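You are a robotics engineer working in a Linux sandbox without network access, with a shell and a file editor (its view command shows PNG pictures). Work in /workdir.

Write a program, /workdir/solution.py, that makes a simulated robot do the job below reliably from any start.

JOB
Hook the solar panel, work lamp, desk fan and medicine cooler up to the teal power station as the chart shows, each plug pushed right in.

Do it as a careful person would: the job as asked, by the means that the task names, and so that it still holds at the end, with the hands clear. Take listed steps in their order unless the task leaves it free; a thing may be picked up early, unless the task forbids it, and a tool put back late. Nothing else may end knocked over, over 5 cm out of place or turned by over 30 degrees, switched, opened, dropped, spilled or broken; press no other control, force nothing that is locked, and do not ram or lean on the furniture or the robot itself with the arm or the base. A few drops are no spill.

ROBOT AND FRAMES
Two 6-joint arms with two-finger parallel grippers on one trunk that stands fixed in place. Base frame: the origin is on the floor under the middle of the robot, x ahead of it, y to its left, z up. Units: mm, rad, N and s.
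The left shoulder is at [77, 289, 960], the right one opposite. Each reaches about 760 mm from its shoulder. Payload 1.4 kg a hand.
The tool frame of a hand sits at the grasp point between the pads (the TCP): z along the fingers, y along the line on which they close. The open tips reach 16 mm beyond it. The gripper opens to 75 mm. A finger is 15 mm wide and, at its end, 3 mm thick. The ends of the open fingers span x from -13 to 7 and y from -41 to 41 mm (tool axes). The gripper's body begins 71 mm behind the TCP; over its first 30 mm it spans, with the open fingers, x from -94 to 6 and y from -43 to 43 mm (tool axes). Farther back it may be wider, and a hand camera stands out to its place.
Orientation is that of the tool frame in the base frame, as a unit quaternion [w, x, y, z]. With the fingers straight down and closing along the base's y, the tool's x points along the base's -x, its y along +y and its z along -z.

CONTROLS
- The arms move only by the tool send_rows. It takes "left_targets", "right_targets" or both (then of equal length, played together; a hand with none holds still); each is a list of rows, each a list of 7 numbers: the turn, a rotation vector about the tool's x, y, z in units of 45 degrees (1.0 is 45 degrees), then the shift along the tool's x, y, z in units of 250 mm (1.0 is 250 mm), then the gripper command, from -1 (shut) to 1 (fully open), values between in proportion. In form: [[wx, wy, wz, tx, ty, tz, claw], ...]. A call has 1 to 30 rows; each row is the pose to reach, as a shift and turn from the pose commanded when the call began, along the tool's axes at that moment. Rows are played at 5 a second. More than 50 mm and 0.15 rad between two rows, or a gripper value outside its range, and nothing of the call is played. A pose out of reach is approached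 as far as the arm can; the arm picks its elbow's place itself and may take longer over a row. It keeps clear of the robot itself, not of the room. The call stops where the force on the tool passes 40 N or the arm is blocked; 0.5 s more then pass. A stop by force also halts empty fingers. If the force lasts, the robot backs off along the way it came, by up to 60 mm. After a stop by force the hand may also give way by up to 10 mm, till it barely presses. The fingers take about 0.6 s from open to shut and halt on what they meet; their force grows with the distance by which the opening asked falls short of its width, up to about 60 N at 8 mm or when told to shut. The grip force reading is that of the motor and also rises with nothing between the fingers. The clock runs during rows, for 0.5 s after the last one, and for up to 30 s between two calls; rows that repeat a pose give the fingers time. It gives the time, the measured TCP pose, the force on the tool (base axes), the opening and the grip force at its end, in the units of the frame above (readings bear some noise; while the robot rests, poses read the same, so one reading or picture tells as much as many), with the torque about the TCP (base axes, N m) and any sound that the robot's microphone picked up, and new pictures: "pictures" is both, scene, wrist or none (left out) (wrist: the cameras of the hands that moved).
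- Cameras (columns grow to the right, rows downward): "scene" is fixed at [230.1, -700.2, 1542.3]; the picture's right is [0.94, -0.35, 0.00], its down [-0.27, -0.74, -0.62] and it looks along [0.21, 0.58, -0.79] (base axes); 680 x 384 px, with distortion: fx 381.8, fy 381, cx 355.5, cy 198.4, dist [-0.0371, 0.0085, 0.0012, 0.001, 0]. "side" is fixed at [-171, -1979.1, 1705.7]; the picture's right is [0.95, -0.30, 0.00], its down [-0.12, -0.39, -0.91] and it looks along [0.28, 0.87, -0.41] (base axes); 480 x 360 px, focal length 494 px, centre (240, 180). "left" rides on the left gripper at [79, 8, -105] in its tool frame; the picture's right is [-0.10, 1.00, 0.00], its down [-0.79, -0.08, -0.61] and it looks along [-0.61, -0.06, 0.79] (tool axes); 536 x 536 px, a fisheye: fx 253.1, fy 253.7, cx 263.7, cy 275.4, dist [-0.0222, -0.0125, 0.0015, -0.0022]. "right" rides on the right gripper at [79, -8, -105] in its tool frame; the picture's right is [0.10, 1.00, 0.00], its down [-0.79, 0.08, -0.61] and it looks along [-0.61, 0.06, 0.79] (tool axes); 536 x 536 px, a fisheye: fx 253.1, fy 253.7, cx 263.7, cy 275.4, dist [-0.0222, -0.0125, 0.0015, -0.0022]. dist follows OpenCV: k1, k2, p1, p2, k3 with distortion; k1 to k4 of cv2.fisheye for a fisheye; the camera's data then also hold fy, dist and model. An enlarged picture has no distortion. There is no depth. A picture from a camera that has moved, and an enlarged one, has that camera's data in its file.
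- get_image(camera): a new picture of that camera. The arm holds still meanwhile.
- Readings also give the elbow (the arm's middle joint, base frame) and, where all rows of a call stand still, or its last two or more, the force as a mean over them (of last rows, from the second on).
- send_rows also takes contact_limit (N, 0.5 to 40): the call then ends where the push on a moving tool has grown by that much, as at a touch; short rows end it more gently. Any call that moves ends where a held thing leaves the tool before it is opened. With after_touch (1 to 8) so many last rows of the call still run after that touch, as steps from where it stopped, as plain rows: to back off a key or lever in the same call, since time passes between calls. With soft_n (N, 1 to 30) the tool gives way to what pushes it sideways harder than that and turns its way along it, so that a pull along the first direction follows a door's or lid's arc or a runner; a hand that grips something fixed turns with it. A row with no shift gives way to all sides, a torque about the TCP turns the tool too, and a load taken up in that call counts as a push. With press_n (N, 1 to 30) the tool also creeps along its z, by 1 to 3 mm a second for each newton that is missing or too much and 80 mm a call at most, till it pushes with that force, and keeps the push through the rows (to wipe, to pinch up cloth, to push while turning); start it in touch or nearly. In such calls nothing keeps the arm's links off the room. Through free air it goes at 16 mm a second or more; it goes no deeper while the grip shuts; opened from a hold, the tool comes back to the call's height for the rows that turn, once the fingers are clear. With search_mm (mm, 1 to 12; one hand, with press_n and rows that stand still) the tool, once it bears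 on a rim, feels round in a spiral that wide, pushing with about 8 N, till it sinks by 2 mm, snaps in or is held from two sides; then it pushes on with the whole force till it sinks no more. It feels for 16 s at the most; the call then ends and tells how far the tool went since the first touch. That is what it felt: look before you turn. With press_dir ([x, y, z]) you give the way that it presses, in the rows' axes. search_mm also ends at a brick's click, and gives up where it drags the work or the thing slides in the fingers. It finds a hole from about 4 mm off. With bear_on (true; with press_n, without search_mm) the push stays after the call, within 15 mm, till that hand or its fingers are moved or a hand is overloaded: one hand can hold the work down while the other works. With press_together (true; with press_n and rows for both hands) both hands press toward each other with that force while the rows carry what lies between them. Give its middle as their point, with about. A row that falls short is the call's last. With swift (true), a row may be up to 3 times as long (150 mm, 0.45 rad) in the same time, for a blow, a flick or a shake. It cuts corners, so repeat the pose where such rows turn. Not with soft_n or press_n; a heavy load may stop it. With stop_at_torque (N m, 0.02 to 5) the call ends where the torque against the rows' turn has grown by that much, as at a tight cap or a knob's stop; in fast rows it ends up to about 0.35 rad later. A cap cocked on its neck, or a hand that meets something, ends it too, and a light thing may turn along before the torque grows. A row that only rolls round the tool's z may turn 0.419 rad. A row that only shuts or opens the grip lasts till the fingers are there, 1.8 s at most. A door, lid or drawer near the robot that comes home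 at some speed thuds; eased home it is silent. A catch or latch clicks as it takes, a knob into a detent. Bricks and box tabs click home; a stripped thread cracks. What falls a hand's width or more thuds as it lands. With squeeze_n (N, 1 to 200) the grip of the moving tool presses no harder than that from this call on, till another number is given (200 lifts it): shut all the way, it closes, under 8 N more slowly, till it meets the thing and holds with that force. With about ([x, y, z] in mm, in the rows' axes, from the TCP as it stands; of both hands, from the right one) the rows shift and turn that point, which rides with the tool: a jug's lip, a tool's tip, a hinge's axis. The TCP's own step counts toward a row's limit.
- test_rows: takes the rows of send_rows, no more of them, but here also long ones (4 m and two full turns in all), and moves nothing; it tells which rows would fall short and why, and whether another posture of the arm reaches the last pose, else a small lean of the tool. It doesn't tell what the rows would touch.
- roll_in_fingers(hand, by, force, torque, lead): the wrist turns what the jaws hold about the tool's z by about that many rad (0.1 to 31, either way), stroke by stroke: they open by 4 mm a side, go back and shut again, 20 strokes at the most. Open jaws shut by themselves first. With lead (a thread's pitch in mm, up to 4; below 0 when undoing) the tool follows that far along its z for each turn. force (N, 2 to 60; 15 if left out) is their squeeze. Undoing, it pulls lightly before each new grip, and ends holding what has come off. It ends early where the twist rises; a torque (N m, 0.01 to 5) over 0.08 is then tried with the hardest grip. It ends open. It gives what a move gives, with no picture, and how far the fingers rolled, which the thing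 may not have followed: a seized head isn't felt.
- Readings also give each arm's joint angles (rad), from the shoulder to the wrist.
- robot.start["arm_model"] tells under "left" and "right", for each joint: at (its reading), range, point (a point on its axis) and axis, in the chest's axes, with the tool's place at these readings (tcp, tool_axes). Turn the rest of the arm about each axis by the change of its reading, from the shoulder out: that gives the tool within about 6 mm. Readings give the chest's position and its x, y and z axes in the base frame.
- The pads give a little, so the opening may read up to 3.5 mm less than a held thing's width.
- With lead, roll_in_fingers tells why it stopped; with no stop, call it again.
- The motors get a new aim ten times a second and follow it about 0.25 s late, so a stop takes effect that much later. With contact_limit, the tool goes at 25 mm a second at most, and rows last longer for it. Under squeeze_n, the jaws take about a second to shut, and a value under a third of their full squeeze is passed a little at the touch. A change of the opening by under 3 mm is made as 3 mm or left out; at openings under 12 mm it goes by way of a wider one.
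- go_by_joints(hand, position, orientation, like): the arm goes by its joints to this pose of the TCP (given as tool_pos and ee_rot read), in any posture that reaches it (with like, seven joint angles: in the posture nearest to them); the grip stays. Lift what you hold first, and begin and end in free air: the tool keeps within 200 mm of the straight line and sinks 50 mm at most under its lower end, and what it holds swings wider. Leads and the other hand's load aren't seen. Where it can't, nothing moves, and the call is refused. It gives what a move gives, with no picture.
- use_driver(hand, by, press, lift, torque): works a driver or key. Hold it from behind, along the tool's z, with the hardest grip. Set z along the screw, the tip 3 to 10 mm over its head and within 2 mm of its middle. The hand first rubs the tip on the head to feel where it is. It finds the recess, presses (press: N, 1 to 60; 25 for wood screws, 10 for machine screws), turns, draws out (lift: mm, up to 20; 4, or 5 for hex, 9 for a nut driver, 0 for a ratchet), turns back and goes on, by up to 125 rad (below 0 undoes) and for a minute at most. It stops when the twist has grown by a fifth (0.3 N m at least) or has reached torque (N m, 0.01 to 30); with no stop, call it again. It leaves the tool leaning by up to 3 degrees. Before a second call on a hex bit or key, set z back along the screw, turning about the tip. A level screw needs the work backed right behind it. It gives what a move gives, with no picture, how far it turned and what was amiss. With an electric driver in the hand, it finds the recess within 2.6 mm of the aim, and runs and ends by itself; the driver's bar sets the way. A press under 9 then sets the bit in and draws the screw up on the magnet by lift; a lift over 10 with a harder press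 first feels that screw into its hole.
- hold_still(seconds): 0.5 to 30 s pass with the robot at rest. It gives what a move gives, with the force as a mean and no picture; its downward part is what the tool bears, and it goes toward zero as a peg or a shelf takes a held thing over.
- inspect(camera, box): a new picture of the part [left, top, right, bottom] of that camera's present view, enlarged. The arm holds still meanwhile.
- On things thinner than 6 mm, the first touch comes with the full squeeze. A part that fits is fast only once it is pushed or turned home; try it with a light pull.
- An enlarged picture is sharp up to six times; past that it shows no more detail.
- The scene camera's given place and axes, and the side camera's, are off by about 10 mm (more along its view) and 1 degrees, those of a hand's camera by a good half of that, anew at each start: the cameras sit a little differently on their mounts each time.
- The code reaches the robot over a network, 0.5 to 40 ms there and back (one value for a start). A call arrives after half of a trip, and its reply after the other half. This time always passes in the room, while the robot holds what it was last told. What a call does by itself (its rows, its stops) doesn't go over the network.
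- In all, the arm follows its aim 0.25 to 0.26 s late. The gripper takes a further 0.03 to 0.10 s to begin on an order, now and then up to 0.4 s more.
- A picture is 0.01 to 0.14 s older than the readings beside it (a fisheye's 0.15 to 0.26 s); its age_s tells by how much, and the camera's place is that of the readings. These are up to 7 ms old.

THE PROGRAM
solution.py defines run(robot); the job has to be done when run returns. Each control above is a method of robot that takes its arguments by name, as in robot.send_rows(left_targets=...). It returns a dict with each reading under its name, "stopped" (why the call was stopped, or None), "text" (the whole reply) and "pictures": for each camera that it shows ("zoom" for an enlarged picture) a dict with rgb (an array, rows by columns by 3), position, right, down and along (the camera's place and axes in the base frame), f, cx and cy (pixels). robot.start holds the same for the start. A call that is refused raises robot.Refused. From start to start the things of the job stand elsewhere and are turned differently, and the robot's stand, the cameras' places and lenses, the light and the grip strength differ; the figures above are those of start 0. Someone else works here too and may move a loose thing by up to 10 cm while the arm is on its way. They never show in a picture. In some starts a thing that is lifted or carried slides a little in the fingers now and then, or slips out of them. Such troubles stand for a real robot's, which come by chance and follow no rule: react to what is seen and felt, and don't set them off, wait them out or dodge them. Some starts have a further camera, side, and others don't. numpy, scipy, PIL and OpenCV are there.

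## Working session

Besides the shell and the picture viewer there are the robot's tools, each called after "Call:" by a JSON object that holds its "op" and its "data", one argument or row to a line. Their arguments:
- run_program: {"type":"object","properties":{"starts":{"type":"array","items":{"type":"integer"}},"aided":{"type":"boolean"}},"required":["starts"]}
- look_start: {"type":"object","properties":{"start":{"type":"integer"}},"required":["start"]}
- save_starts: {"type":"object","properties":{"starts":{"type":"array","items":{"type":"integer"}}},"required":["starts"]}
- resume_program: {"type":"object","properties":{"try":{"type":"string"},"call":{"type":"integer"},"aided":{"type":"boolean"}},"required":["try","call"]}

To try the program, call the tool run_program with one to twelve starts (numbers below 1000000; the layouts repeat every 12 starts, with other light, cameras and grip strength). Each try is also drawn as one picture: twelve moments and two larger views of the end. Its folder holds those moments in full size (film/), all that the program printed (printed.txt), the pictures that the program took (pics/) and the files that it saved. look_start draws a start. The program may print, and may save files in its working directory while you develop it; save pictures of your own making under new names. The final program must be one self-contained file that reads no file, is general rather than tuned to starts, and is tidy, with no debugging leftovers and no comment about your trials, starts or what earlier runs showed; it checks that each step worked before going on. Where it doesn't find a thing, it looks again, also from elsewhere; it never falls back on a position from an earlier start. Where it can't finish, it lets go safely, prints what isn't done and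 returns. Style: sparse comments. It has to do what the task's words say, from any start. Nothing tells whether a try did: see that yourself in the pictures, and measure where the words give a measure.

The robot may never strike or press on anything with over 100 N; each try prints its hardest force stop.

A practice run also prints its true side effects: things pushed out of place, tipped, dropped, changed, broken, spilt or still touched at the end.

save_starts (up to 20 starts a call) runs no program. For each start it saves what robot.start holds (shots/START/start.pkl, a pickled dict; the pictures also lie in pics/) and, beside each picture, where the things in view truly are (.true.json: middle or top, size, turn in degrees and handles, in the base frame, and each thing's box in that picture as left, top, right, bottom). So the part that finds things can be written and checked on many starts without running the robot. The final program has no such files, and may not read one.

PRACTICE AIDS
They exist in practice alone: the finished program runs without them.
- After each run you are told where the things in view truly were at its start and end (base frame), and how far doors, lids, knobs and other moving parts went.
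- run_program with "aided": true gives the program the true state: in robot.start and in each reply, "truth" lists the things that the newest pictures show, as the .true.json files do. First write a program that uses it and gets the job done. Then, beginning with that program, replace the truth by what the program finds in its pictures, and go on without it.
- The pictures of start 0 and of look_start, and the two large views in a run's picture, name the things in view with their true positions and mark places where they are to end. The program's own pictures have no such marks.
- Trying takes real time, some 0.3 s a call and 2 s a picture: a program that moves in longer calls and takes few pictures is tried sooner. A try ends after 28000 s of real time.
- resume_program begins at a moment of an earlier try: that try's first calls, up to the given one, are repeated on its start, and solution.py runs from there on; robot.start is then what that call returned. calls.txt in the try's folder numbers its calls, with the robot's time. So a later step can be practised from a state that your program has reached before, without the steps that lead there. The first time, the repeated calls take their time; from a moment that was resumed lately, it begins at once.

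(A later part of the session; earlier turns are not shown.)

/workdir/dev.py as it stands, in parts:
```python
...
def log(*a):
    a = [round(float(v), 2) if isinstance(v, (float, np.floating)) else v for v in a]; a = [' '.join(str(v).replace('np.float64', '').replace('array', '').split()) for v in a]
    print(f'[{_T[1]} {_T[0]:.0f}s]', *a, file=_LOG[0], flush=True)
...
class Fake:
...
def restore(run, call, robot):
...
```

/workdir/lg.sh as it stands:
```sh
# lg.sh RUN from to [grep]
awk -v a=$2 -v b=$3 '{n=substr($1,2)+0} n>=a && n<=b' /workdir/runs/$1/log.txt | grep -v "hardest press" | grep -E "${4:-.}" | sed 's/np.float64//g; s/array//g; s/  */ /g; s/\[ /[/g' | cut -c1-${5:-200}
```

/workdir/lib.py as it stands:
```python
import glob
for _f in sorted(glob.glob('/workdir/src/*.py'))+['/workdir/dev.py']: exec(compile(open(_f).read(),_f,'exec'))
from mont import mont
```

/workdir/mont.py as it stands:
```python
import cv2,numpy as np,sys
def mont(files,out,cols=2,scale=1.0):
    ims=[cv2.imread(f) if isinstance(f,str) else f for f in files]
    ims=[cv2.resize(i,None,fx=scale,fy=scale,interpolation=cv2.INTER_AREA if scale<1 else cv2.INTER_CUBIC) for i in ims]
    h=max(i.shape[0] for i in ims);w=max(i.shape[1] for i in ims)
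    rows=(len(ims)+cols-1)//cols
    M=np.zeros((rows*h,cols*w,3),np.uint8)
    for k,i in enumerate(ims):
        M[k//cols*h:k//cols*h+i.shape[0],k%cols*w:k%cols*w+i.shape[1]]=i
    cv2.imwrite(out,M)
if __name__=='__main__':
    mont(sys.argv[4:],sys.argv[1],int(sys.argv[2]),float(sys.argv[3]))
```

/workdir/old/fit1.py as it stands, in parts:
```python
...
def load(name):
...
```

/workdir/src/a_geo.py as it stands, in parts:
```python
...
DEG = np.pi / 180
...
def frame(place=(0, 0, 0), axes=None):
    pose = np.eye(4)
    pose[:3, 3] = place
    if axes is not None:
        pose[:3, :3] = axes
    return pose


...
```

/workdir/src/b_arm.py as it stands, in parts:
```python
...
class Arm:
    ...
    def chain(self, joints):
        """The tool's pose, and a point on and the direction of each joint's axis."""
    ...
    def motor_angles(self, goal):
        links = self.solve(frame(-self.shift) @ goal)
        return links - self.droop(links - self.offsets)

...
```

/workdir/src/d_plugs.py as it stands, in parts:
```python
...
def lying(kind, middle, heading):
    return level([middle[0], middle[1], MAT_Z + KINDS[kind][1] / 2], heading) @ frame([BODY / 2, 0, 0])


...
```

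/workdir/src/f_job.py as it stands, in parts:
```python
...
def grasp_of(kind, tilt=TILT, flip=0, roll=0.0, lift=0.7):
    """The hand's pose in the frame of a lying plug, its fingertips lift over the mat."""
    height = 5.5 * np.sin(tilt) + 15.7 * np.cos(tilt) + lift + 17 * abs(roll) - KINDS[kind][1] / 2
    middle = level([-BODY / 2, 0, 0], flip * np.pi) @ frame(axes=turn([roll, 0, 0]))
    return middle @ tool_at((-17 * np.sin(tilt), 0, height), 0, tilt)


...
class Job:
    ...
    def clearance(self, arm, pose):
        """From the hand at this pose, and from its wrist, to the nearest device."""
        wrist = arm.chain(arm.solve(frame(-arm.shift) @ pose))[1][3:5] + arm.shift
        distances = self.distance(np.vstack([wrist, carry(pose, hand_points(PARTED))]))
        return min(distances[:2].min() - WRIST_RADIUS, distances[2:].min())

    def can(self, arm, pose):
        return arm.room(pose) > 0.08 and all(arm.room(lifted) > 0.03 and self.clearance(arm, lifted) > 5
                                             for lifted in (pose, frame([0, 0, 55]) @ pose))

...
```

View /workdir/v/a.png

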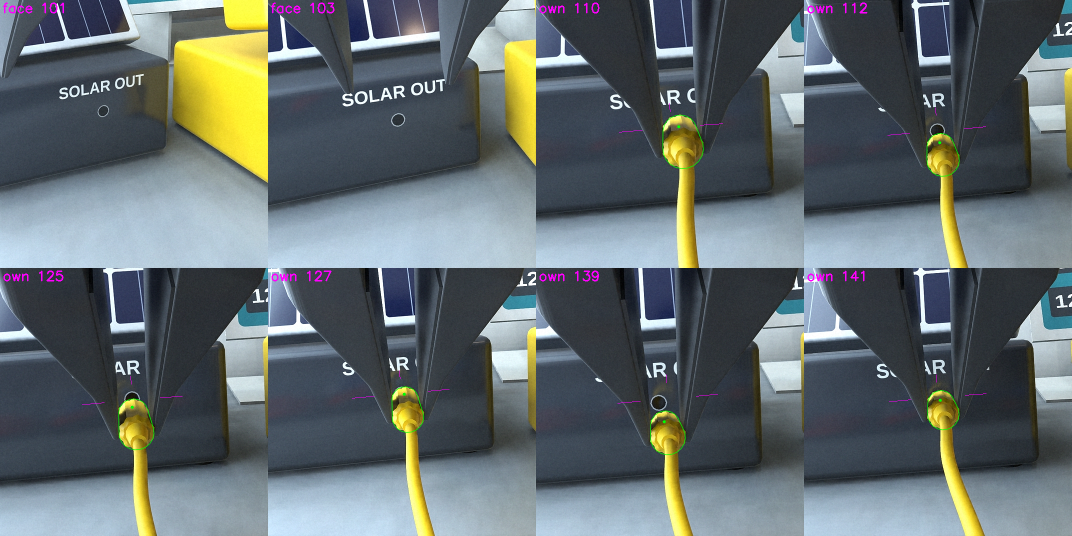

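```bash
cd /workdir && cat src/c_calib.py; for s in 0 1 2 4 6 8; do echo start $s; bash lg.sh 018_start$s 0 61 . 170 | grep -v CHECK; done
```

```text
# ---------------------------------------------------------------- self-calibration

MAT_Z = 742.0  # the calibration ties the frame to the mat at this height
CORD_Z = MAT_Z + 2.5
# The left hand's round of looks (x, y, z, heading, tilt); the right hand's is its mirror image.
TOUR = [(345, 10, 940, -5, 0), (345, 180, 930, 0, -5), (345, 340, 930, 0, 0), (370, 360, 860, -20, 35),
        (380, 230, 850, 0, 38), (375, 100, 850, 15, 35), (365, -20, 860, -25, 32), (330, 40, 850, -75, 25),
        (330, 240, 840, -65, 25), (340, 260, 835, -5, 12), (340, 330, 850, 55, 25), (400, 260, 1010, 10, 15)]
FINGER_OUTLINE = np.array([[7.6, 60.25, -54.2], [7.4, 43.8, -15], [6.55, 39.5, 13.1], [5.1, 37.5, 14.1],
                           [-7.9, 37.5, 13.8], [-38.2, 37.5, -31.9]])
RAIL_FINGER_ROOT = [7.7, 57.05, -47.75]
MOUNT_SPREAD = np.r_[[9.0] * 3, [0.6 * DEG] * 3]


def skew(v):
    out = np.zeros(v.shape + (3,))
    out[..., 2, 1], out[..., 0, 2], out[..., 1, 0] = v[..., 0], v[..., 1], v[..., 2]
    return out - np.swapaxes(out, -1, -2)


def fit_fingers(arm, views):
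    """Place the camera on the hand by the fingers, the only sharp thing in the mean of many pictures."""
    points, ways = [], []
    for side, outline in ((-arm.sign, FINGER_OUTLINE), (arm.sign, np.vstack([RAIL_FINGER_ROOT, FINGER_OUTLINE[1:]]))):
        for a, b, count, trim in zip(outline, outline[1:], (20, 12, 3, 4, 14), (0.06, 0.1, 0.35, 0.3, 0.08)):
            points.append((a + (b - a) * np.linspace(trim, 1 - trim, count)[:, None]) * [1, side, 1])
            ways.append(np.tile(unit(b - a) * [side, 1, side], (count, 1)))
    points, ways = np.vstack(points), np.vstack(ways)
    lens, mean = views[0], np.mean([view.grey for view in views], 0)

    def outline_at(step):
        mount = arm.stated_mount @ nudge(step)
        pixels = lens.pixels(points, mount)
        return pixels, normals_of(pixels, lens.pixels(points + ways, mount))

    def contrast(step):
        pixels, normals = outline_at(step)
        return np.tanh((lookup(soft, pixels - 2.5 * normals) - lookup(soft, pixels + 2.5 * normals)) / 25).sum()

    soft, sharp = blur(mean, 1.5), blur(mean, 0.7)
    grid = np.mgrid[-20:21:2, -20:21:2, -33:34:3].reshape(3, -1).T
    step = max((np.r_[shift, 0.0, 0, 0] for shift in grid), key=contrast)
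    for reach in (5, 3, 2):
        pixels, normals = outline_at(step)
        offsets, strength = find_edges(sharp, pixels, normals, reach, -1)
        edges, trust = pixels + normals * offsets[:, None], np.clip(strength / 10, 0, 1) / 0.6
        fit = least_squares(lambda x: np.r_[((outline_at(x)[0] - edges) * normals).sum(1) * trust, x / MOUNT_SPREAD],
                            step, loss="soft_l1", x_scale=MOUNT_SPREAD)
        step = fit.x
    if np.mean((np.abs(offsets) < 1) & (strength > 4)) < 0.5:
        raise Trouble(f"the {arm.side} fingers were not found in their camera")
    arm.mount = arm.stated_mount @ nudge(step)
    return fit.jac.T @ fit.jac


def match_features(views):
    """All features' rays and picture numbers, and the pairs of features that look alike."""
    sift = cv2.SIFT_create(contrastThreshold=0.012, enable_precise_upscale=True)
    rays, codes = [], []
    for view in views:
        mask = cv2.erode(view.clear, np.ones((11, 11))).astype(np.uint8)
        keys, code = sift.detectAndCompute(view.grey.astype(np.uint8), mask)
        small = np.array([key.size < 12 for key in keys])
        rays.append(view.rays(np.array([key.pt for key in keys])[small]))
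        codes.append(np.sqrt(code / code.sum(1, keepdims=True))[small])
    first = np.cumsum([0] + [len(r) for r in rays])
    pairs = []
    for i in range(len(views)):
        for j in range(i):
            likeness = codes[i] @ codes[j].T
            best = likeness.argmax(1)
            second, top = np.partition(likeness, -2, axis=1)[:, -2:].T
            sure = np.nonzero((1 - top < 0.55 * (1 - second)) & (likeness.argmax(0)[best] == np.arange(len(best))))[0]
            pairs.append(np.c_[sure + first[i], best[sure] + first[j]])
    return np.vstack(rays), np.repeat(np.arange(len(views)), np.diff(first)), np.vstack(pairs)


def intersect(origins, ways, owner):
    """For each owner, the point nearest to its rays."""
    across = np.eye(3) - ways[:, :, None] * ways[:, None, :]
    left, right = np.zeros((owner.max() + 1, 3, 3)), np.zeros((owner.max() + 1, 3))
    np.add.at(left, owner, across + 2e-4 * np.eye(3))
    np.add.at(right, owner, np.einsum("nij,nj->ni", across, origins) + 2e-4 * (origins + 400 * ways))
    return np.linalg.solve(left, right[..., None])[..., 0]


class Bundle:
    """Finds the joint offsets and camera mounts under which the pictures agree with each other."""

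    def __init__(self, arms, shots, mount_information):
        self.arms, self.shots = arms, shots
        self.x = np.zeros(30 + 6 * len(shots))  # per arm: joints, mount, shift; per picture: the joints' play
        blocks = []
        for arm, information in zip(arms, mount_information):
            at_tool = np.c_[arm.jacobian(arm.home, arm.home_pose[:3, 3])[:3], np.zeros((3, 6)), np.eye(3)] / 6
            own = sparse.block_diag([np.eye(6) / (3 * DEG) ** 2, information, np.eye(3) / 40 ** 2]).toarray()
            blocks.append(own + at_tool.T @ at_tool)
        play = np.diag(1 / (np.array([0.08, 0.03, 0.03, 0.07, 0.07, 0.1]) * DEG) ** 2)
        self.prior = sparse.block_diag(blocks + [play] * len(shots)).toarray()

    def cameras(self):
        """Each picture's pose, and how these change with the unknowns."""
        poses, slopes = [], np.zeros((6 * len(self.shots), len(self.x)))
        for i, (arm, view) in enumerate(self.shots):
            a, s, rows = 15 * self.arms.index(arm), 30 + 6 * i, slopes[6 * i:6 * i + 6]
            links = view.links + self.x[a:a + 6] + self.x[s:s + 6]
            pose = arm.forward(links) @ arm.mount @ nudge(self.x[a + 6:a + 12])
            rows[:, a:a + 6] = rows[:, s:s + 6] = arm.jacobian(links, pose[:3, 3])
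            rows[:3, a + 6:a + 9] = rows[3:, a + 9:a + 12] = pose[:3, :3]
            rows[:3, a + 12:a + 15] = np.eye(3)
            poses.append(frame(self.x[a + 12:a + 15]) @ pose)
        return np.array(poses), slopes

    def adjust(self, rays, shot, track, scales):
        """Robust Gauss-Newton steps with the points eliminated. Returns each ray's miss in rad."""
        points, count, rows = None, track.max() + 1, np.arange(len(rays) + 1)
        for scale in scales:
            poses, slopes = self.cameras()
            origins, ways = poses[shot, :3, 3], np.einsum("nij,nj->ni", poses[shot, :3, :3], rays)
            if points is None:
                points = intersect(origins, ways, track)
            distance = np.maximum(norm(points[track] - origins, axis=1), 20)
            toward = unit(points[track] - origins)
            misses = norm(toward - ways, axis=1)
            weight = (1 / np.hypot(scale, misses))[:, None, None]
            by_point = (np.eye(3) - toward[:, :, None] * toward[:, None, :]) / distance[:, None, None] * weight
            by_pose = np.concatenate([-by_point, skew(ways) * weight], 2)
            residual = ((toward - ways) * weight[:, 0]).ravel()
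            blocks = np.zeros((count, 3, 3))
            np.add.at(blocks, track, by_point.transpose(0, 2, 1) @ by_point)
            blocks += np.eye(3) * (1e-5 * np.trace(blocks, axis1=1, axis2=2) + 1e-9)[:, None, None]
            spread = sparse.bsr_matrix((inv(blocks), np.arange(count), np.arange(count + 1)))
            a = sparse.bsr_matrix((by_pose, shot, rows), shape=(3 * len(rays), 6 * len(poses)))
            b = sparse.bsr_matrix((by_point, track, rows), shape=(3 * len(rays), 3 * count))
            mixed, pull = (a.T @ b).tocsr(), b.T @ residual
            normal = slopes.T @ (a.T @ a - mixed @ spread @ mixed.T).toarray() @ slopes + self.prior
            step = -np.linalg.solve(normal, slopes.T @ (a.T @ residual - mixed @ (spread @ pull)) + self.prior @ self.x)
            self.x += step
            moves = -(spread @ (pull + mixed.T @ (slopes @ step))).reshape(-1, 3)
            points += unit(moves) * np.minimum(norm(moves, axis=1, keepdims=True), 100)
        return misses


def height_of_leads(views):
    """The height at which the pictures from above lie on each other best."""
    def agreement(z):
        grid = np.mgrid[280:470:1.5, -500:400:1.5, z:z + 1].transpose(1, 2, 3, 0)[:, :, 0]
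        layers = []
        for view in views:
            pixels = view.pixels(grid)
            grey = np.log(lookup(view.rgb, pixels).max(2) + 10)
            steep = unit(view.pose[:3, 3] - grid)[..., 2] > 0.65
            layers.append((blur(grey, 1) - blur(grey, 3)) * view.shows(pixels) * steep)
        return np.sum(np.sum(layers, 0) ** 2) - np.sum(np.square(layers))

    views = [view for view in views if view.pose[2, 2] < -0.7]
    z = CORD_Z
    for step, count in ((4.0, 5), (1.5, 2)):
        heights = z + step * np.arange(-count, count + 1)
        scores = [agreement(height) for height in heights]
        k = int(np.argmax(scores[1:-1]))
        curve = np.polyfit(heights[k:k + 3] - z, scores[k:k + 3], 2)
        z -= curve[1] / curve[0] / 2
    return z


def calibrate(arms, shots):
    """Correct both arms from the pictures of the tour, and give these their true places."""
    information = [fit_fingers(arm, [view for owner, view in shots if owner is arm]) for arm in arms]
    for arm, view in shots:
        arm.hide_hand(view, OPEN)
    rays, shot, pairs = match_features([view for _, view in shots])
    bundle = Bundle(arms, shots, information)
    used = pairs.ravel()
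    misses = bundle.adjust(rays[used], shot[used], np.arange(len(used)) // 2, np.geomspace(0.04, 0.001, 14))
    pairs = pairs[misses.reshape(-1, 2).max(1) < 0.002]
    links = sparse.coo_matrix((np.ones(len(pairs)), pairs.T), shape=(len(rays),) * 2)
    used = np.unique(pairs)
    track = np.unique(connected_components(links, directed=False)[1][used], return_inverse=True)[1]
    misses = bundle.adjust(rays[used], shot[used], track, np.geomspace(0.003, 0.001, 7))
    if np.sum(misses < 0.002) < 30 * len(shots):
        raise Trouble("the hand cameras' pictures do not agree")
    for (_, view), pose in zip(shots, bundle.cameras()[0]):
        view.pose = pose
    rise = frame([0, 0, CORD_Z - height_of_leads([view for _, view in shots])])
    for _, view in shots:
        view.pose = rise @ view.pose
    for arm, found in zip(arms, bundle.x[:30].reshape(2, 15)):
        arm.offsets, arm.mount, arm.shift = found[:6], arm.mount @ nudge(found[6:12]), carry(rise, found[12:])
    log('calib', len(pairs), np.median(misses) * 253, rise[2, 3], [(a.offsets / DEG, a.mount[:3, 3], a.shift) for a in arms])


def parking(arm):
    return tool_at((330, arm.sign * 400, 990), arm.sign * 10 * DEG, 10 * DEG)


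def tour(arm):
    shots = []
    for x, y, z, heading, tilt in TOUR:
        arm.go(tool_at((x, arm.sign * y, z), arm.sign * heading * DEG, tilt * DEG), settle=3)
        shots.append((arm, arm.look()))
    arm.go(parking(arm))
    return shots


start 0
[51 70s] calib 3993 0.17 0.27 [(([-0.7 , -0.28, 0.4 , 7.7 , -1.08, 1.36]), ([78.27, 16.97, -106.38]), ([31.15, -8.6 , -6.65])), (([-0.19, 0.01, -0.19, -0.63, -0.66, 2.74]
[51 70s] area [326. -452. 456. 378.] 7
start 1
[51 70s] calib 4215 0.16 1.83 [(([-0.01, 0.21, -0.22, 2.73, -0.4 , 0.07]), ([71.72, 7.87, -107.88]), ([8.84, 0.57, 0.47])), (([0.38, 0.2 , -0. , 2.05, 1.24, -2.68]), ([86
[51 70s] area [344. -442. 422. 386.] 8
start 2
[51 70s] calib 4376 0.16 2.47 [(([-0.26, 0.61, -0.09, -1.42, 0.8 , -0.18]), ([88.48, 6.27, -115.39]), ([-7.74, -2.59, 6.67])), (([0.1 , 0.5 , -0.12, -0.98, -0.98, 1.64]),
[51 70s] area [332. -412. 462. 394.] 8
start 4
[51 70s] calib 3134 0.16 -0.85 [(([0.88, -0.73, 0.12, -0.46, 3.18, -0.05]), ([79.25, 5.97, -115.08]), ([-2.7 , -2.52, -2.69])), (([0.93, -0.51, 0.18, 1.2 , 2.51, -0.22]),
[51 70s] area [336. -440. 406. 356.] 8
start 6
[51 68s] calib 3717 0.17 1.43 [(([-0.8 , 0.35, 0.05, 0.3 , -1.55, 0.34]), ([85.3 , 16.62, -106.33]), ([0.01, -0.45, 2.9 ])), (([0.19, -0.14, 0.07, -2.57, -1.09, -1.23]), 
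[51 68s] area [330. -546. 466. 286.] 8
start 8
[51 69s] calib 3203 0.16 1.89 [(([0.01, -0.3 , -0.09, 4.22, -1. , 0.98]), ([79.4 , 3.57, -101.4 ]), ([17.31, -0.76, -2.13])), (([0.49, -0.25, 0.53, 0.24, 2.23, 1.04]), ([
[51 69s] area [284. -444. 580. 376.] 7
```

```bash
cd /workdir; for s in 4 8; do bash lg.sh 018_start$s 51 64 "calib|place" 330; done; bash lg.sh 018_start4 60 900 "measure" 130; python3 - <<'E'
import pickle
for s in (0,4):
    d=pickle.load(open(f'/workdir/shots/{s}/start.pkl','rb'))
    print(s,[k for k in d if k not in('pictures','text','arm_model')], d['chest position'], d['chest axes'])
E
```

```text
[51 70s] calib 3134 0.16 -0.85 [(([0.88, -0.73, 0.12, -0.46, 3.18, -0.05]), ([79.25, 5.97, -115.08]), ([-2.7 , -2.52, -2.69])), (([0.93, -0.51, 0.18, 1.2 , 2.51, -0.22]), ([78.62, -14.7 , -110.86]), ([5.1 , 3.34, -2.82]))]
[62 97s] place power station (([472.95, -14.22]), 2, (0.94))
[62 97s] place solar panel (([531.17, 275.65]), 0, (0.8))
[62 97s] place work lamp (([473. , 156.95]), 0, (0.96))
[62 97s] place desk fan (([499.68, -192.81]), 0, (0.97))
[62 97s] place medicine cooler (([495.5 , -330.32]), 0, (0.98))
[51 69s] calib 3203 0.16 1.89 [(([0.01, -0.3 , -0.09, 4.22, -1. , 0.98]), ([79.4 , 3.57, -101.4 ]), ([17.31, -0.76, -2.13])), (([0.49, -0.25, 0.53, 0.24, 2.23, 1.04]), ([77.8 , -10.64, -110.61]), ([1.28, -1.34, 2.16]))]
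[62 96s] place power station (([458.02, -36.77]), 0, (0.89))
[62 96s] place solar panel (([478.95, 265.21]), 0, (0.89))
[62 96s] place work lamp (([482.23, 141.88]), 0, (0.94))
[62 96s] place desk fan (([508.33, -218.68]), 0, (0.97))
[62 96s] place medicine cooler (([487.96, -349.84]), 0, (0.94))
[103 178s] measure SOLAR OUT [532.76 277.21 777.84] [1.58 1.56 0.34] 9.64 0.94
[189 333s] measure SOLAR OUT [523.84 280.5 777.46] [-8.07 -1.7 2.34] 6.77 0.95
[303 540s] measure SOLAR OUT [524.14 280.29 777.42] [0.27 -0.02 0.31] 6.91 0.94
[333 598s] measure SOLAR OUT [523.37 280.25 777.79] [-0.8 0.18 1.05] 6.82 0.95
[448 808s] measure SOLAR OUT [518.54 282.27 777.9 ] [-4.82 1.94 0.66] 5.47 0.96
[547 986s] measure SOLAR IN [470.47 60.95 777.31] [0.14 0.21 -0.19] 1.71 0.94
[683 1259s] measure SOLAR IN [470.04 61.12 777.21] [-0.43 0.15 -0.25] 1.7 0.95
[765 1422s] measure SOLAR IN [470.2 61.14 777.1 ] [0.16 0.17 -0.76] 1.76 0.95
0 ['stopped', 'time_s', 'left_tool_pos', 'left_ee_rot', 'left_ft_force', 'left_torque', 'left_finger_gap', 'left_grip_force', 'left_joint angles', 'left_elbow', 'right_tool_pos', 'right_ee_rot', 'right_ft_force', 'right_torque', 'right_finger_gap', 'right_grip_force', 'right_joint angles', 'right_elbow', 'chest position', 'chest axes'] [-0.0, -0.1, 959.8] [[1.0, -0.0004, 0.0], [0.0004, 1.0, 0.0], [0.0, 0.0, 1.0]]
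4 ['stopped', 'time_s', 'left_tool_pos', 'left_ee_rot', 'left_ft_force', 'left_torque', 'left_finger_gap', 'left_grip_force', 'left_joint angles', 'left_elbow', 'right_tool_pos', 'right_ee_rot', 'right_ft_force', 'right_torque', 'right_finger_gap', 'right_grip_force', 'right_joint angles', 'right_elbow', 'chest position', 'chest axes', 'head pan, tilt'] [-0.1, -0.2, 960.1] [[1.0, -0.0004, 0.0], [0.0004, 1.0, 0.0], [0.0, 0.0, 1.0]]
```

View /workdir/runs/018_start4/film.png

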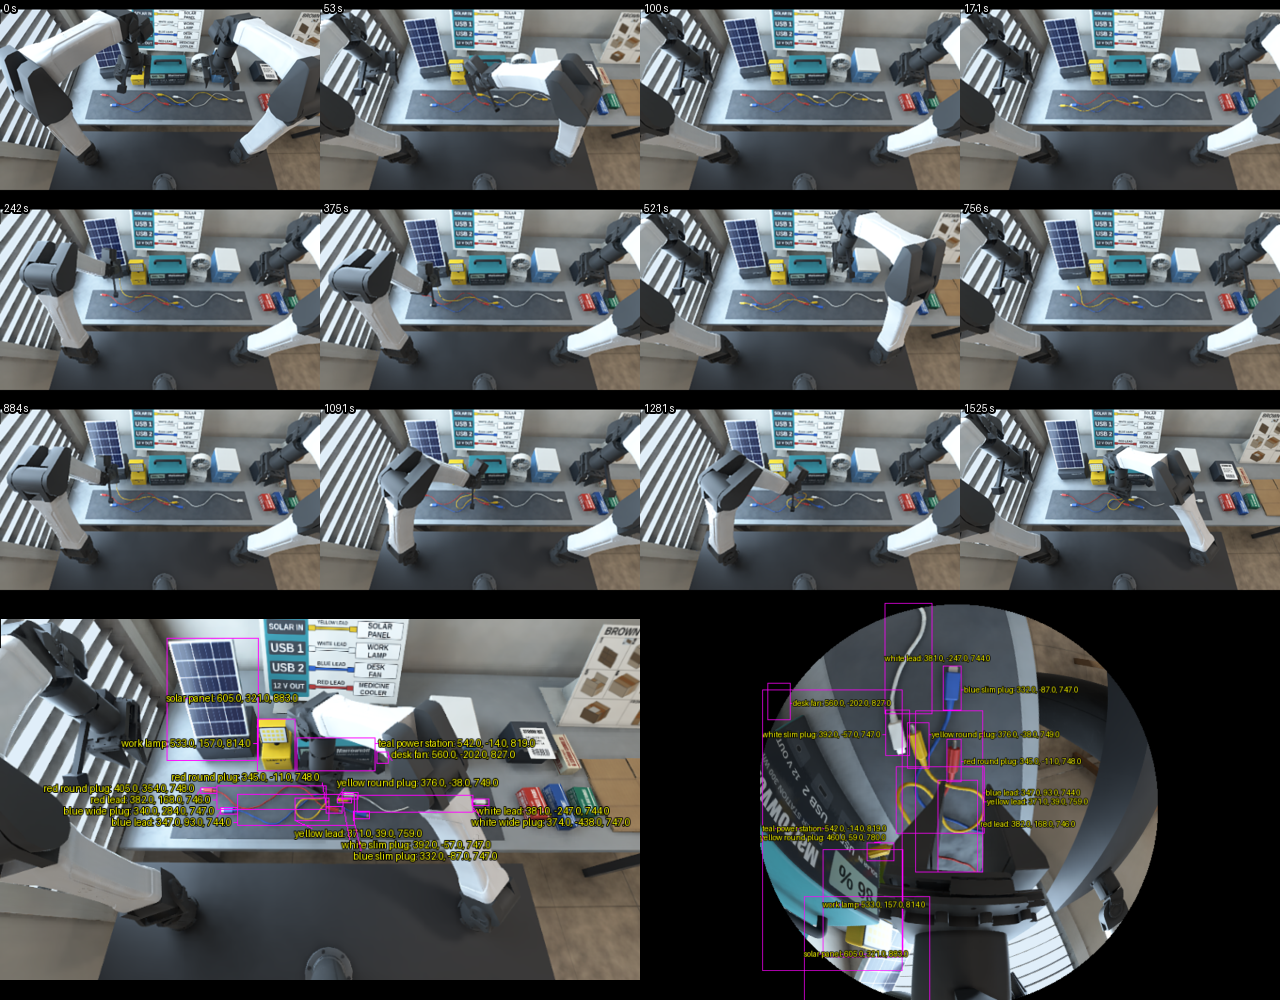

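```bash
cd /workdir && cat > pc.py <<'E'
# compact push curves: pc.py RUN [from to]
import re,sys,numpy as np
run=sys.argv[1];a,b=(int(sys.argv[2]),int(sys.argv[3])) if len(sys.argv)>2 else (0,9999)
line=''
def nums(s): return [float(x) for x in re.findall(r'-?\d+\.?\d*',s)]
for l in open(f'/workdir/runs/{run}/log.txt'):
    m=re.match(r'\[(\d+) (\d+)s\] (\S+) ?(.*)',l)
    if not m or not a<=int(m[1])<=b: continue
    c,t,k,r=m.groups()
    if k=='INSERT': line+=f'\n== {r}'
    if k=='grip': line+=f' gap{r.split()[0]}'
    if k=='sight':
        v=nums(r)
        if abs(v[5])>1: line+=f' (pitch{v[5]:+.0f})'
    if k=='landed':
        v=nums(r);p0=np.array(v[2:5]);line+=f'\n{c} [{p0[0]:.1f} {p0[1]:.1f} {p0[2]:.1f}] t{v[8]:.0f}'
    if k in('push','rock'):
        v=nums(r);line+=f" {'r' if k=='rock' else int(v[0])}:{v[1]:.1f},{v[3]:.1f}"+('*' if 'snap' in r else '')
print(line)
E
python3 pc.py 018_start4; python3 pc.py 018_start6
```

```text
 gap11.6
== SOLAR OUT left gap11.6 (pitch+2)
114 [2.2 -0.5 -0.2] t45 6:1.8,-0.0 9:3.0,-0.4 12:3.7,-0.6 15:4.8,-0.7 18:5.3,-2.4 21:5.6,-3.8 r:6.0,-5.8 (pitch-5)
129 [0.9 -2.1 1.2] t41 6:2.2,3.0 9:2.0,2.8 r:2.9,1.1 12:5.5,0.9 15:6.0,0.7 r:7.1,-1.4 (pitch+7)
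143 [-5.5 1.5 -6.5] t48 6:-6.2,-6.8 9:-6.3,-7.1 r:-6.4,-7.4 12:-6.4,-7.5 r:-6.3,-9.2 15:-6.4,-10.1 r:-6.4,-13.3
158 [-5.1 -2.0 -6.1] t47 6:-5.8,-6.5 9:-5.9,-6.6 r:-6.0,-7.0 12:-5.8,-7.2 r:-6.0,-8.6 15:-6.0,-9.5 r:-5.9,-12.8
== SOLAR OUT left gap11.2 (pitch+6)
199 [0.6 -0.8 0.1] t50 6:0.8,-0.0 9:1.1,-0.1 r:2.4,-0.1 12:2.4,-0.4 r:3.3,-1.6 15:3.3,-2.0 r:3.7,-4.1 18:3.7,-4.5 r:4.0,-6.1 (pitch+1)
216 [0.4 -0.2 0.2] t51 6:0.8,0.3 9:1.2,0.2 r:2.7,0.6 12:3.1,0.2 r:3.6,-1.6 15:3.8,-1.9 r:4.3,-4.0 18:4.4,-4.4 r:4.7,-6.2 (pitch-2)
233 [1.1 -0.3 -0.7] t49 6:0.8,-0.6 9:2.1,-0.8 12:2.9,-0.9 15:3.4,-1.2 r:4.4,-2.8 18:4.7,-3.3 r:5.0,-4.9 21:5.0,-5.3 r:5.4,-7.2 (pitch-4)
250 [0.9 -2.1 -0.8] t45 6:1.9,-0.5 9:2.6,-0.6 12:3.6,-0.8 15:4.6,-1.0 18:5.3,-2.3 21:5.5,-3.9 r:5.9,-6.7 gap11.2
== SOLAR OUT left gap11.2 (pitch+9) (pitch+8)
== SOLAR OUT left gap11.2 (pitch+6)
343 [1.2 -1.4 0.1] t49 6:1.2,0.2 9:1.7,-0.0 r:3.0,-0.2 12:3.1,-0.4 r:4.2,-1.5 15:4.2,-1.6 r:4.8,-3.5 18:4.8,-4.1 r:5.0,-5.7 (pitch+1)
360 [1.3 -0.5 1.3] t51 6:1.4,1.5 9:1.2,0.9 r:3.3,1.7 12:3.9,1.3 15:4.3,1.4 r:5.6,-2.2 18:5.8,-3.2 r:6.0,-5.6
376 [1.7 0.1 -0.7] t50 6:2.4,0.1 9:2.9,-0.2 r:4.4,-0.2 12:4.7,-0.4 r:5.7,-2.1 15:5.8,-2.5 r:6.3,-4.2 18:6.3,-4.4 r:6.5,-6.3 (pitch-2)
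393 [1.4 -2.7 -0.2] t48 6:3.9,1.4 9:3.9,1.4 r:5.0,1.3 12:5.0,1.3 r:6.1,0.8 15:6.2,0.5 r:6.5,-0.5 18:6.6,-1.0 r:7.2,-3.8 gap11.2
== SOLAR OUT left gap11.6 (pitch+3)
458 [1.7 -1.4 -1.1] t47 6:2.4,-0.9 9:3.3,-1.1 12:4.2,-1.4 15:5.0,-1.4 18:5.3,-2.4 r:5.9,-4.4 21:6.0,-5.3 r:6.3,-6.7 (pitch-5)
474 [1.5 -0.6 1.0] t42 6:1.3,0.8 9:2.6,0.6 12:3.0,0.4 r:4.6,0.1 15:4.7,-0.2 r:5.1,-0.5 18:5.0,-0.8 r:5.5,-2.7 21:5.5,-3.3 r:6.0,-5.0
492 [-2.4 -0.6 -0.2] t43 6:-2.5,0.2 9:-2.0,-0.1 r:-1.7,0.0 12:-1.6,-0.2 r:-0.8,-0.1 15:-0.7,-0.3 r:-0.6,-0.6 18:-0.6,-0.7 r:-0.0,-2.6 21:0.1,-3.1 r:0.5,-4.2 24:0.3,-5.1 r:7.5,-6.5 (pitch-5)
513 [1.6 -1.3 -0.8] t37 6:1.5,-0.7 9:2.7,-0.8 12:2.9,-1.1 r:4.4,-1.1 15:4.4,-1.4 r:5.2,-3.5 18:5.1,-3.9 r:5.5,-4.9 21:5.4,-5.0 r:13.1,-5.8
== SOLAR IN left gap11.6 (pitch+2)
557 [0.6 -0.6 -0.3] t47 6:0.7,-0.2 9:0.9,-0.2 r:2.4,-0.1 12:2.6,-0.4 r:3.2,-1.1 15:3.4,-2.0 r:4.0,-4.0 18:4.1,-4.4 r:4.7,-6.1
574 [1.0 -2.1 1.6] t46 6:0.9,1.8 9:1.8,1.8 12:2.4,1.5 r:3.6,0.7 15:3.9,0.3 r:4.4,-0.9 18:4.8,-2.2 r:5.1,-4.4 (pitch+5)
590 [0.9 -0.0 -1.3] t51 6:1.0,-1.2 9:2.1,-1.2 12:3.1,-1.3 15:4.3,-1.8 18:4.8,-3.2 r:5.2,-5.1 21:5.3,-6.6 r:6.1,-9.0 (pitch-13)
606 [0.8 -2.2 -0.3] t39 6:2.1,0.7 9:3.5,0.8 12:4.5,0.4 15:5.4,0.3 18:6.0,-1.6 21:6.8,-4.3 gap11.6 gap11.2
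== SOLAR IN left gap11.2 (pitch+2)
693 [0.8 -0.1 0.7] t46 6:0.5,0.9 9:2.1,0.9 12:2.7,0.5 15:3.9,0.3 18:4.8,0.1 21:5.7,-2.5 24:5.9,-4.0 r:6.3,-7.5 (pitch-5)
709 [0.9 -1.1 -0.2] t41 6:2.9,0.7 9:3.9,0.6 12:5.0,0.4 15:5.7,0.3 18:6.5,0.0 21:7.4,-1.7 24:7.8,-3.7 r:8.6,-6.9 (pitch-4) gap11.2
== SOLAR IN left gap11.6 (pitch+6)
775 [1.4 -1.4 -0.5] t49 6:2.5,0.4 9:3.6,0.3 12:4.2,0.1 15:5.6,-0.0 18:6.5,-0.3 21:7.3,-2.5 24:7.9,-3.7 27:8.1,-5.1 r:8.6,-8.0 (pitch-6)
792 [1.4 -0.9 0.2] t43 6:2.9,1.6 9:4.7,1.5 12:6.1,1.2 15:6.9,0.8 18:7.9,0.7 21:8.9,-0.3 24:13.1,-1.8* gap0.0
 gap11.3
== SOLAR OUT left gap11.6
114 [0.9 -0.3 0.1] t44 6:1.1,0.2 9:3.1,0.3 12:4.6,-0.1 15:8.8,-0.5*
== SOLAR IN left gap11.6
150 [1.0 -1.3 -0.3] t44 6:2.8,-0.0 9:3.8,-0.2 12:4.7,-0.7 15:5.8,-1.0 18:10.2,-1.8* gap11.6
== 12 V IN right gap11.3
213 [1.4 -0.7 -0.9] t43 6:1.3,-0.8 9:2.3,-0.8 12:4.7,-1.3 15:6.0,-1.6 18:6.3,-2.0 r:7.0,-4.2 21:7.1,-4.4 r:7.3,-6.2 (pitch-5)
229 [1.7 -1.4 3.3] t40 6:2.5,4.0 9:2.4,3.6 r:4.8,2.3 12:6.4,1.8 15:7.3,1.7 18:8.1,1.7 21:12.1,0.7*
== 12 V OUT right gap11.6
268 [0.7 0.2 0.5] t43 6:1.4,0.3 9:1.4,0.4 r:3.0,0.2 12:3.6,0.1 15:4.2,-0.1 18:5.0,-0.4 21:5.7,-2.3 24:6.1,-3.3 r:6.4,-5.0 (pitch-4)
285 [1.5 0.5 0.0] t41 6:1.7,0.3 9:3.1,0.1 12:3.7,-0.3 15:5.0,-0.3 18:5.6,-0.5 21:6.3,-0.8 24:6.4,-1.5 r:7.0,-3.6 27:7.0,-3.9 r:7.0,-5.2 30:7.2,-5.5 r:8.0,-7.1 (pitch-4)
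== 12 V OUT right gap11.3 (pitch-1)
330 [0.6 0.8 1.2] t42 6:3.0,3.3 9:3.2,3.3 r:3.4,2.6 12:5.6,1.2 15:7.3,0.8 18:8.1,-0.1 21:8.9,-4.0 (pitch-4)
345 [1.1 1.8 0.8] t38 6:4.5,2.7 9:4.5,2.6 r:7.2,1.4 12:8.6,1.0 15:9.2,0.9 18:9.7,0.8 r:10.2,-2.2 (pitch-2) gap11.3
== 12 V OUT right gap11.6
405 [1.2 1.4 0.3] t43 6:2.0,0.4 9:4.0,-0.1 12:4.7,-0.1 15:5.8,-0.4 18:6.7,-0.7 21:7.2,-2.7 r:7.8,-4.5 24:7.8,-4.8 r:7.9,-5.9 (pitch-5)
422 [2.6 1.1 0.5] t38 6:4.4,1.9 9:5.9,1.2 12:7.4,0.9 15:8.2,0.6 18:8.7,0.6 r:10.7,-1.3 21:13.3,-1.6* gap11.7
== LAMP 5 V right gap12.2
488 [0.8 1.1 -0.9] t43 6:3.6,-0.5 9:4.5,-0.8 12:6.2,-0.9 15:9.8,-1.2* gap11.8
== USB 1 left gap16.1
544 [-0.3 -1.3 -0.6] t44 6:1.8,0.7 9:3.0,0.7 12:3.4,-0.0 r:5.4,-0.3 15:5.8,-0.6 r:5.8,-0.8 18:6.1,-0.9 r:9.8,-0.9* gap12.1
== FAN 5 V right gap11.7 (pitch-1)
609 [1.0 1.1 -0.7] t42 6:1.0,-0.5 9:3.5,-0.9 12:4.5,-1.1 15:8.2,-1.1*
== USB 2 right gap15.7
644 [2.2 1.0 -1.0] t44 6:2.8,-0.5 9:2.9,-0.6 r:4.5,-0.6 12:4.7,-0.8 r:6.0,-0.9 15:6.0,-1.1 r:7.7,-1.0 18:7.7,-1.2 r:10.0,-1.1*
```

```bash
cd /workdir
bash lg.sh 018_start0 270 345 "plan|MOVE|REPLY|HELD|grip|examine" 230; bash lg.sh 018_start0 400 590 "plan|MOVE|REPLY|HELD|grip|sight|examine|landed|down" 170; echo; bash lg.sh 018_start8 62 150 "plan|MOVE|REPLY|HELD|examine" 200
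```

```text
[282 524s] examine white [430. -52.] 1.0 -> [429.71 -55.78 747.51] 94 0.96 [('slim', (0.72)), ('wide', (0.43))] 
[284 528s] examine white [454. -438.] 0.95 -> [453.8 -433.33 747.38] -86 0.94 [('slim', (0.72)), ('wide', (0.76))] 
[284 528s] MOVE white slim 
[284 528s] plan left to [326. 388.33] 90 merit 70.7 tail [395.08 -3.63] tool z [-0. 0. -1.] 18
[286 536s] REPLY send_rows ['stopped in row 21 (left hand): the arm was blocked; the commanded pose is now the measured one']
[289 540s] HELD UP [0. -0.03 0.01 0.07 0. 0. ]
[301 562s] examine white [430. -52.] 0.99 -> [429.91 -56.09 747.51] 94 0.98 [('slim', (0.73)), ('wide', (0.43))] 
[303 567s] examine white [456. -436.] 0.96 -> [453.58 -433.29 747.38] -86 0.94 [('slim', (0.77)), ('wide', (0.78))] 
[303 567s] MOVE white slim 
[303 567s] plan left to [326. 388.33] 90 merit 70.69 tail [395.03 -3.63] tool z [-0. 0. -1.] 18
[305 575s] REPLY send_rows ['stopped in row 21 (left hand): the arm was blocked; the commanded pose is now the measured one']
[308 579s] REPLY send_rows ['stopped in row 6 (left hand): the arm was blocked; the commanded pose is now the measured one']
[319 602s] HELD UP [-0. -0.03 0.08 -0.04 0.01 0.02]
[332 626s] examine white [430. -52.] 0.98 -> [429.9 -56.15 747.5 ] 94 0.98 [('slim', (0.72)), ('wide', (0.43))] 
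[334 631s] examine white [456. -436.] 0.96 -> [454.97 -433. 747.48] -86 0.94 [('slim', (0.78)), ('wide', (0.78))] 
[334 631s] MOVE white slim 
[334 631s] plan left to [326. 388.33] 90 merit 70.69 tail [395.51 -3.55] tool z [-0. 0. -1.] 18
[336 640s] REPLY send_rows ['stopped in row 21 (left hand): the arm was blocked; the commanded pose is now the measured one']
[339 644s] REPLY send_rows ['stopped in row 6 (left hand): the arm was blocked; the commanded pose is now the measured one']
[412 795s] REPLY send_rows ['stopped in row 20 (left hand): the arm was blocked; the commanded pose is now the measured one']
[424 817s] examine blue [444. 0.] 1.0 -> [442.54 1.17 747.54] -86 1.0 [('slim', (0.87)), ('wide', (0.52))] 
[424 817s] MOVE blue slim in the way
[424 817s] plan left to [362. -81.] -120 merit 28.49 tail None tool z [0. -0. -1.] 16
[428 830s] down [1.95 -0.86 2.02] [-0.24 -0.55 0.03]
[429 832s] grip 12.1 [1.69 -0.93 1.76]
[444 864s] examine white [392. -30.] 0.95 -> [388.43 -25.69 747.47] -63 0.85 [('wide', (0.72))] crowded
[444 864s] MOVE white wide 
[444 864s] plan left to [326. -125.] -105 merit 37.61 tail None tool z [0. -0. -1.] 23
[448 877s] down [1.44 -0.52 4.75] [-0.19 -0.41 0.01]
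[449 879s] grip 15.9 [0.63 -1.09 3.73]
[464 911s] examine white [318. -122.] 0.95 -> [319.88 -123.17 747.5 ] -108 0.95 [('wide', (0.7))] crowded
[472 930s] down [-0.47 -2.54 2.49] [-0.97 0.02 -0.65]
[473 931s] grip 15.9 [0.03 -3.1 2.49]
[476 940s] sight 0.79 [0.74 0.04 -1.1 0. 0.42 -0.63]
[478 943s] sight 0.81 [0.47 0.13 0.01 0. -0.6 0.36]
[480 948s] landed (0, 0) [0.12 -0.57 0.16] [0.01 0.07 -0.05] tilt 44.67 clear 7.03
[488 960s] HELD UP [0.02 -0.04 0.03 0.1 -0.01 0.02]
[503 990s] examine white [448. -16.] 1.0 -> [445.35 -16.8 747.44] -6 1.0 [('wide', (0.85))] crowded
[503 990s] MOVE white wide 
[503 990s] plan left to [434. -139.67] -90 merit 37.49 tail None tool z [0.33 -0.04 -0.94] 12
[507 1003s] down [0.12 0.72 0.04] [0.09 -0.11 0.36]
[508 1005s] grip 15.9 [-0.82 0.29 -0.49]
[524 1040s] examine white [428. -136.] 0.97 -> [425.34 -134.31 747.64] -79 0.99 [('wide', (0.81))] 
[532 1058s] down [1.31 -0.08 0.84] [-0.27 -0.25 0.23]
[533 1059s] grip 16.4 [0.86 0.12 -0.27]
[536 1067s] sight 0.53 [1.05 0.06 3.1 0. 3.01 -0.33]
[550 1095s] examine white [418. -28.] 0.97 -> [412.94 -27.89 747.5 ] -19 0.97 [('wide', (0.83))] crowded
[550 1095s] MOVE white wide 
[550 1095s] plan right to [422. -139.67] -90 merit 37.74 tail None tool z [0.01 -0. -1. ] 16
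[553 1101s] down [0.27 0.62 0.46] [0.02 0.09 0.36]
[554 1103s] grip 16.8 [0.27 0.62 0.46]
[570 1138s] examine white [426. -136.] 0.98 -> [423.81 -134.63 747.65] -82 0.96 [('wide', (0.81))] 
[578 1156s] down [-1.55 -0.79 0.12] [-0.19 0.17 -0.19]
[579 1157s] grip 16.1 [-1.19 -0.17 -0.29]
[582 1165s] sight 0.64 [1.63 -0. -0.99 -0. 15.22 -1. ]
[584 1168s] sight 0.63 [0.59 -0.09 -0.12 0. 5.26 -1.42]
[587 1175s] Traceback (most recent call last): File "solution.py", line 1397, in connect history.append(self.advance(socket, history)) ~~~~~~~~~~~~^^^^^^^^^^^^^^^^^ File 

[74 117s] examine yellow [334. -438.] 0.84 -> [333.04 -443.61 748.54] -83 1.0 [('round', (0.9))] 
[76 119s] examine yellow [332. -406.] 0.43 -> [330.87 -434.21 748.45] 106 0.42 [('round', (0.49))] 
[78 122s] examine yellow [354. -296.] 0.42 -> [337.61 -282.03 748.49] -46 0.28 [('round', (0.39))] 
[80 123s] examine yellow [342. -278.] 0.41 -> [333.46 -277.59 748.47] -42 0.28 [('round', (0.35))] 
[80 123s] MOVE yellow round 
[80 123s] plan right to [440. -222.5] -30 merit -1.8 tail None tool z [0.04 -0.34 -0.94] 9
[100 180s] examine yellow [446. -222.] 0.97 -> [444.91 -222.73 748.47] -43 0.93 [('round', (0.9))] 
[102 183s] examine yellow [382. -132.] 0.42 -> [374.47 -132.31 748.49] -30 0.34 [('round', (0.36))] crowded
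[104 184s] examine yellow [340. -130.] 0.42 -> [348.23 -130.79 748.54] -164 0.37 [('round', (0.41))] crowded
[106 187s] examine yellow [418. -194.] 0.38 -> [437.42 -216.79 748.46] 145 0.36 [('round', (0.56))] 
[145 259s] examine yellow [328. 52.] 0.49 -> [321.07 42.89 748.55] -133 0.25 [('round', (0.16))] 
[147 262s] examine yellow [424. 252.] 0.43 -> [441.62 260.03 748.52] -172 0.36 [('round', (0.43))] 
[149 264s] examine yellow [348. 120.] 0.37 -> [331.75 96.35 748.49] -119 0.25 [('round', (0.32))] 
```

```bash
cd /workdir && cat top.py; python3 top.py 018_start8 62 88 133
```

```text
from lib import *
import sys
# top.py RUN call call ...: the survey that ends just after each call
ims=[]
for arg in sys.argv[1:]:
    if 'start' in arg: run=arg;ks=kept(run,'top');continue
    c=int(arg);vs=[k for k in ks if k['call']>c][:4] if c>=0 else ks[-4:]
    top=TopView([k['view'] for k in vs],[[220,-620],[600,520]])
    im=np.ascontiguousarray(top.rgb[::-1,::-1,::-1].clip(0,255).astype(np.uint8));cv2.putText(im,f"{run} {vs[0]['call']}",(5,370),0,0.6,(255,0,255),2);ims.append(im)
cv2.imwrite('v/a.png',np.vstack(ims))
```

View /workdir/v/a.png

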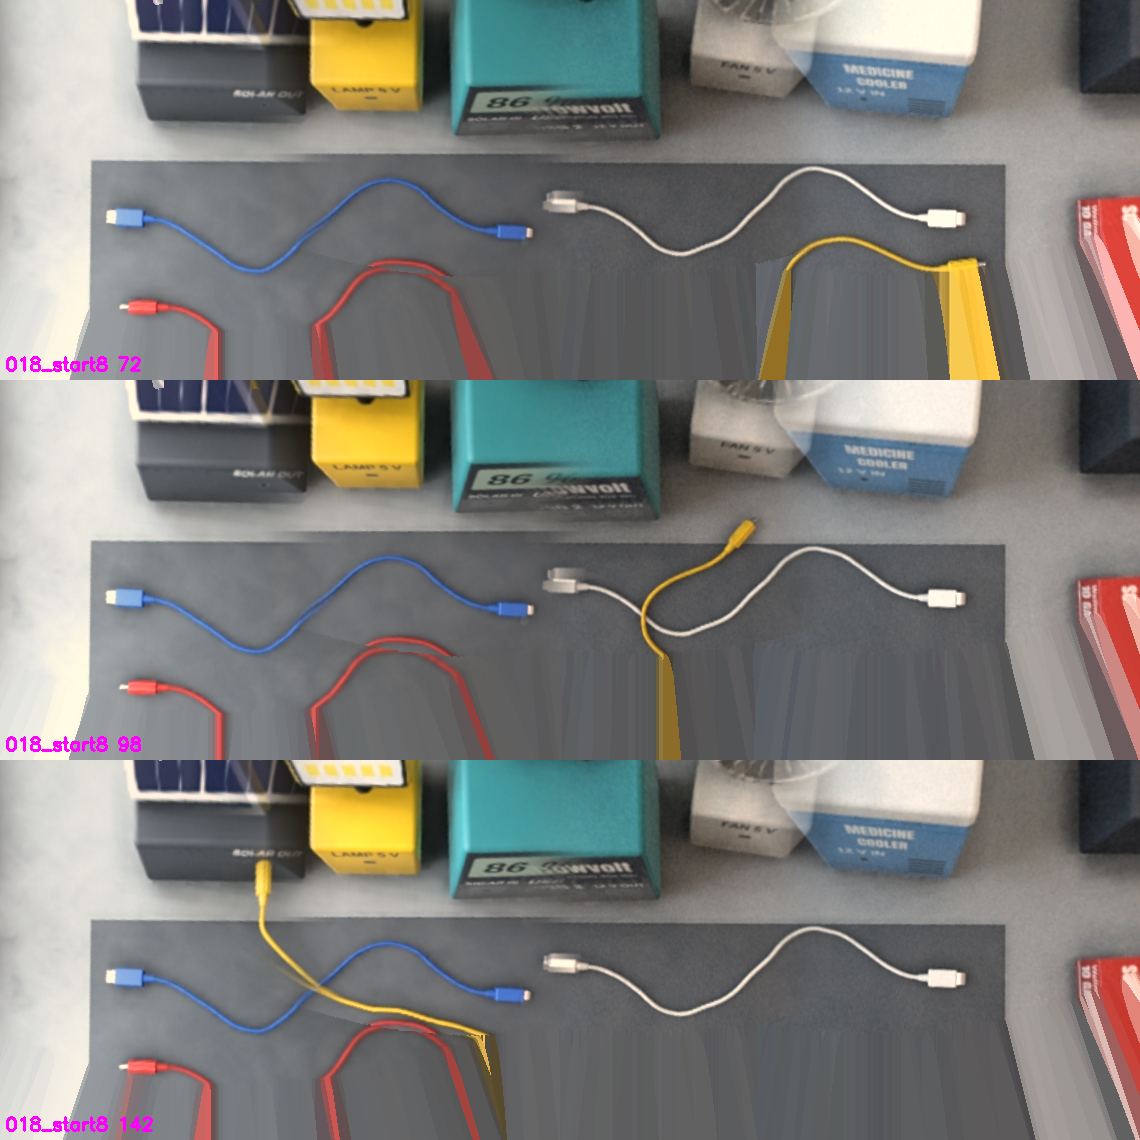

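```bash
cd /workdir && python3 pc.py 018_start0 440 500; bash lg.sh 018_start0 60 590 "measure" 110 | tail -6;  sed -n '286,287p;319p' runs/018_start0/calls.txt | cut -c1-200; ls runs/018_start0/film runs/018_start0/pics | head -30 | tr '\n' ' '; cat > t9.py <<'E'
from lib import *
import pickle
st=pickle.load(open('shots/0/start.pkl','rb'))
job=restore('018_start0',270,Fake(st));a=job.arms[0]
print(a.limits.T)
p=lying('slim',(429.7,-55.8),94*DEG)
for flip in(0,1):
    g=p@grasp_of('slim',0,flip,0,1);print(flip,job.can(a,g),a.motor_angles(g),a.motor_angles(frame([0,0,85])@g),job.clearance(a,g),a.chain(a.motor_angles(g))[1][1:5].round())
E
python3 t9.py
```

```text
 gap15.9
== USB 1 left gap15.9
480 [0.1 -0.6 0.2] t45 6:0.1,0.6 9:1.9,0.8 12:2.8,0.1 15:3.7,-0.7 18:4.2,-1.2
[381 732s] measure LAMP 5 V [535.52 147.83 777.41] [-2.38 -0.7 -0.09] -8.27 0.94
[412 795s] REPLY send_rows ['stopped in row 20 (left hand): the arm was blocked; the commanded pose is now the
[413 796s] TROUBLE the left arm was stopped in row 20 (left hand): the arm was blocked; the commanded pose is 
[469 921s] measure USB 1 [542.38 -12.45 778.06] [0.12 -1.35 0.41] -1.35 0.97
[529 1050s] measure USB 1 [518.84 -10.33 777.59] [-23.54 2.15 -0.72] 1.0 0.94
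[575 1148s] measure USB 1 [518.55 -9.82 778.04] [-0.29 0.51 0.45] 0.6 0.95
286 536.1 s send_rows
287 536.8 s go_by_joints
319 602.3 s send_rows
runs/018_start0/film: 00_0s.png 01_39s.png 02_88s.png 03_132s.png 04_192s.png 05_265s.png 06_412s.png 07_567s.png 08_741s.png 09_873s.png 10_1026s.png 11_1175s.png  runs/018_start0/pics: 000_left.json 000_left.png 000_right.json 000_right.png 000_scene.json 000_scene.png 000_side.json 000_side.png 003_left.json 003_left.png 006_left.json 006_left.png 008_left.json 008_left.png 010_left.json [[-2.58 -1.54  0.03 -1.54  0.03 -2.06]
 [ 3.02  2.06  3.05  1.54  3.11  2.06]]
0 False [0.75 0.91 1.37 0.72 1.59 2.35] [0.75 0.78 1.24 0.97 1.59 2.35] 49.44530221374316 [[  75.  286.  960.]
 [ 227.  145. 1123.]
 [ 393.   -8. 1010.]
 [ 430.  -42.  943.]]
1 True [ 0.86  1.24  0.71  1.04  1.59 -0.67] [ 0.86  1.28  0.29  1.42  1.59 -0.67] 39.879344021524396 [[  73.  285.  960.]
 [ 235.   95. 1046.]
 [ 397.  -95. 1011.]
 [ 430. -134.  944.]]
```

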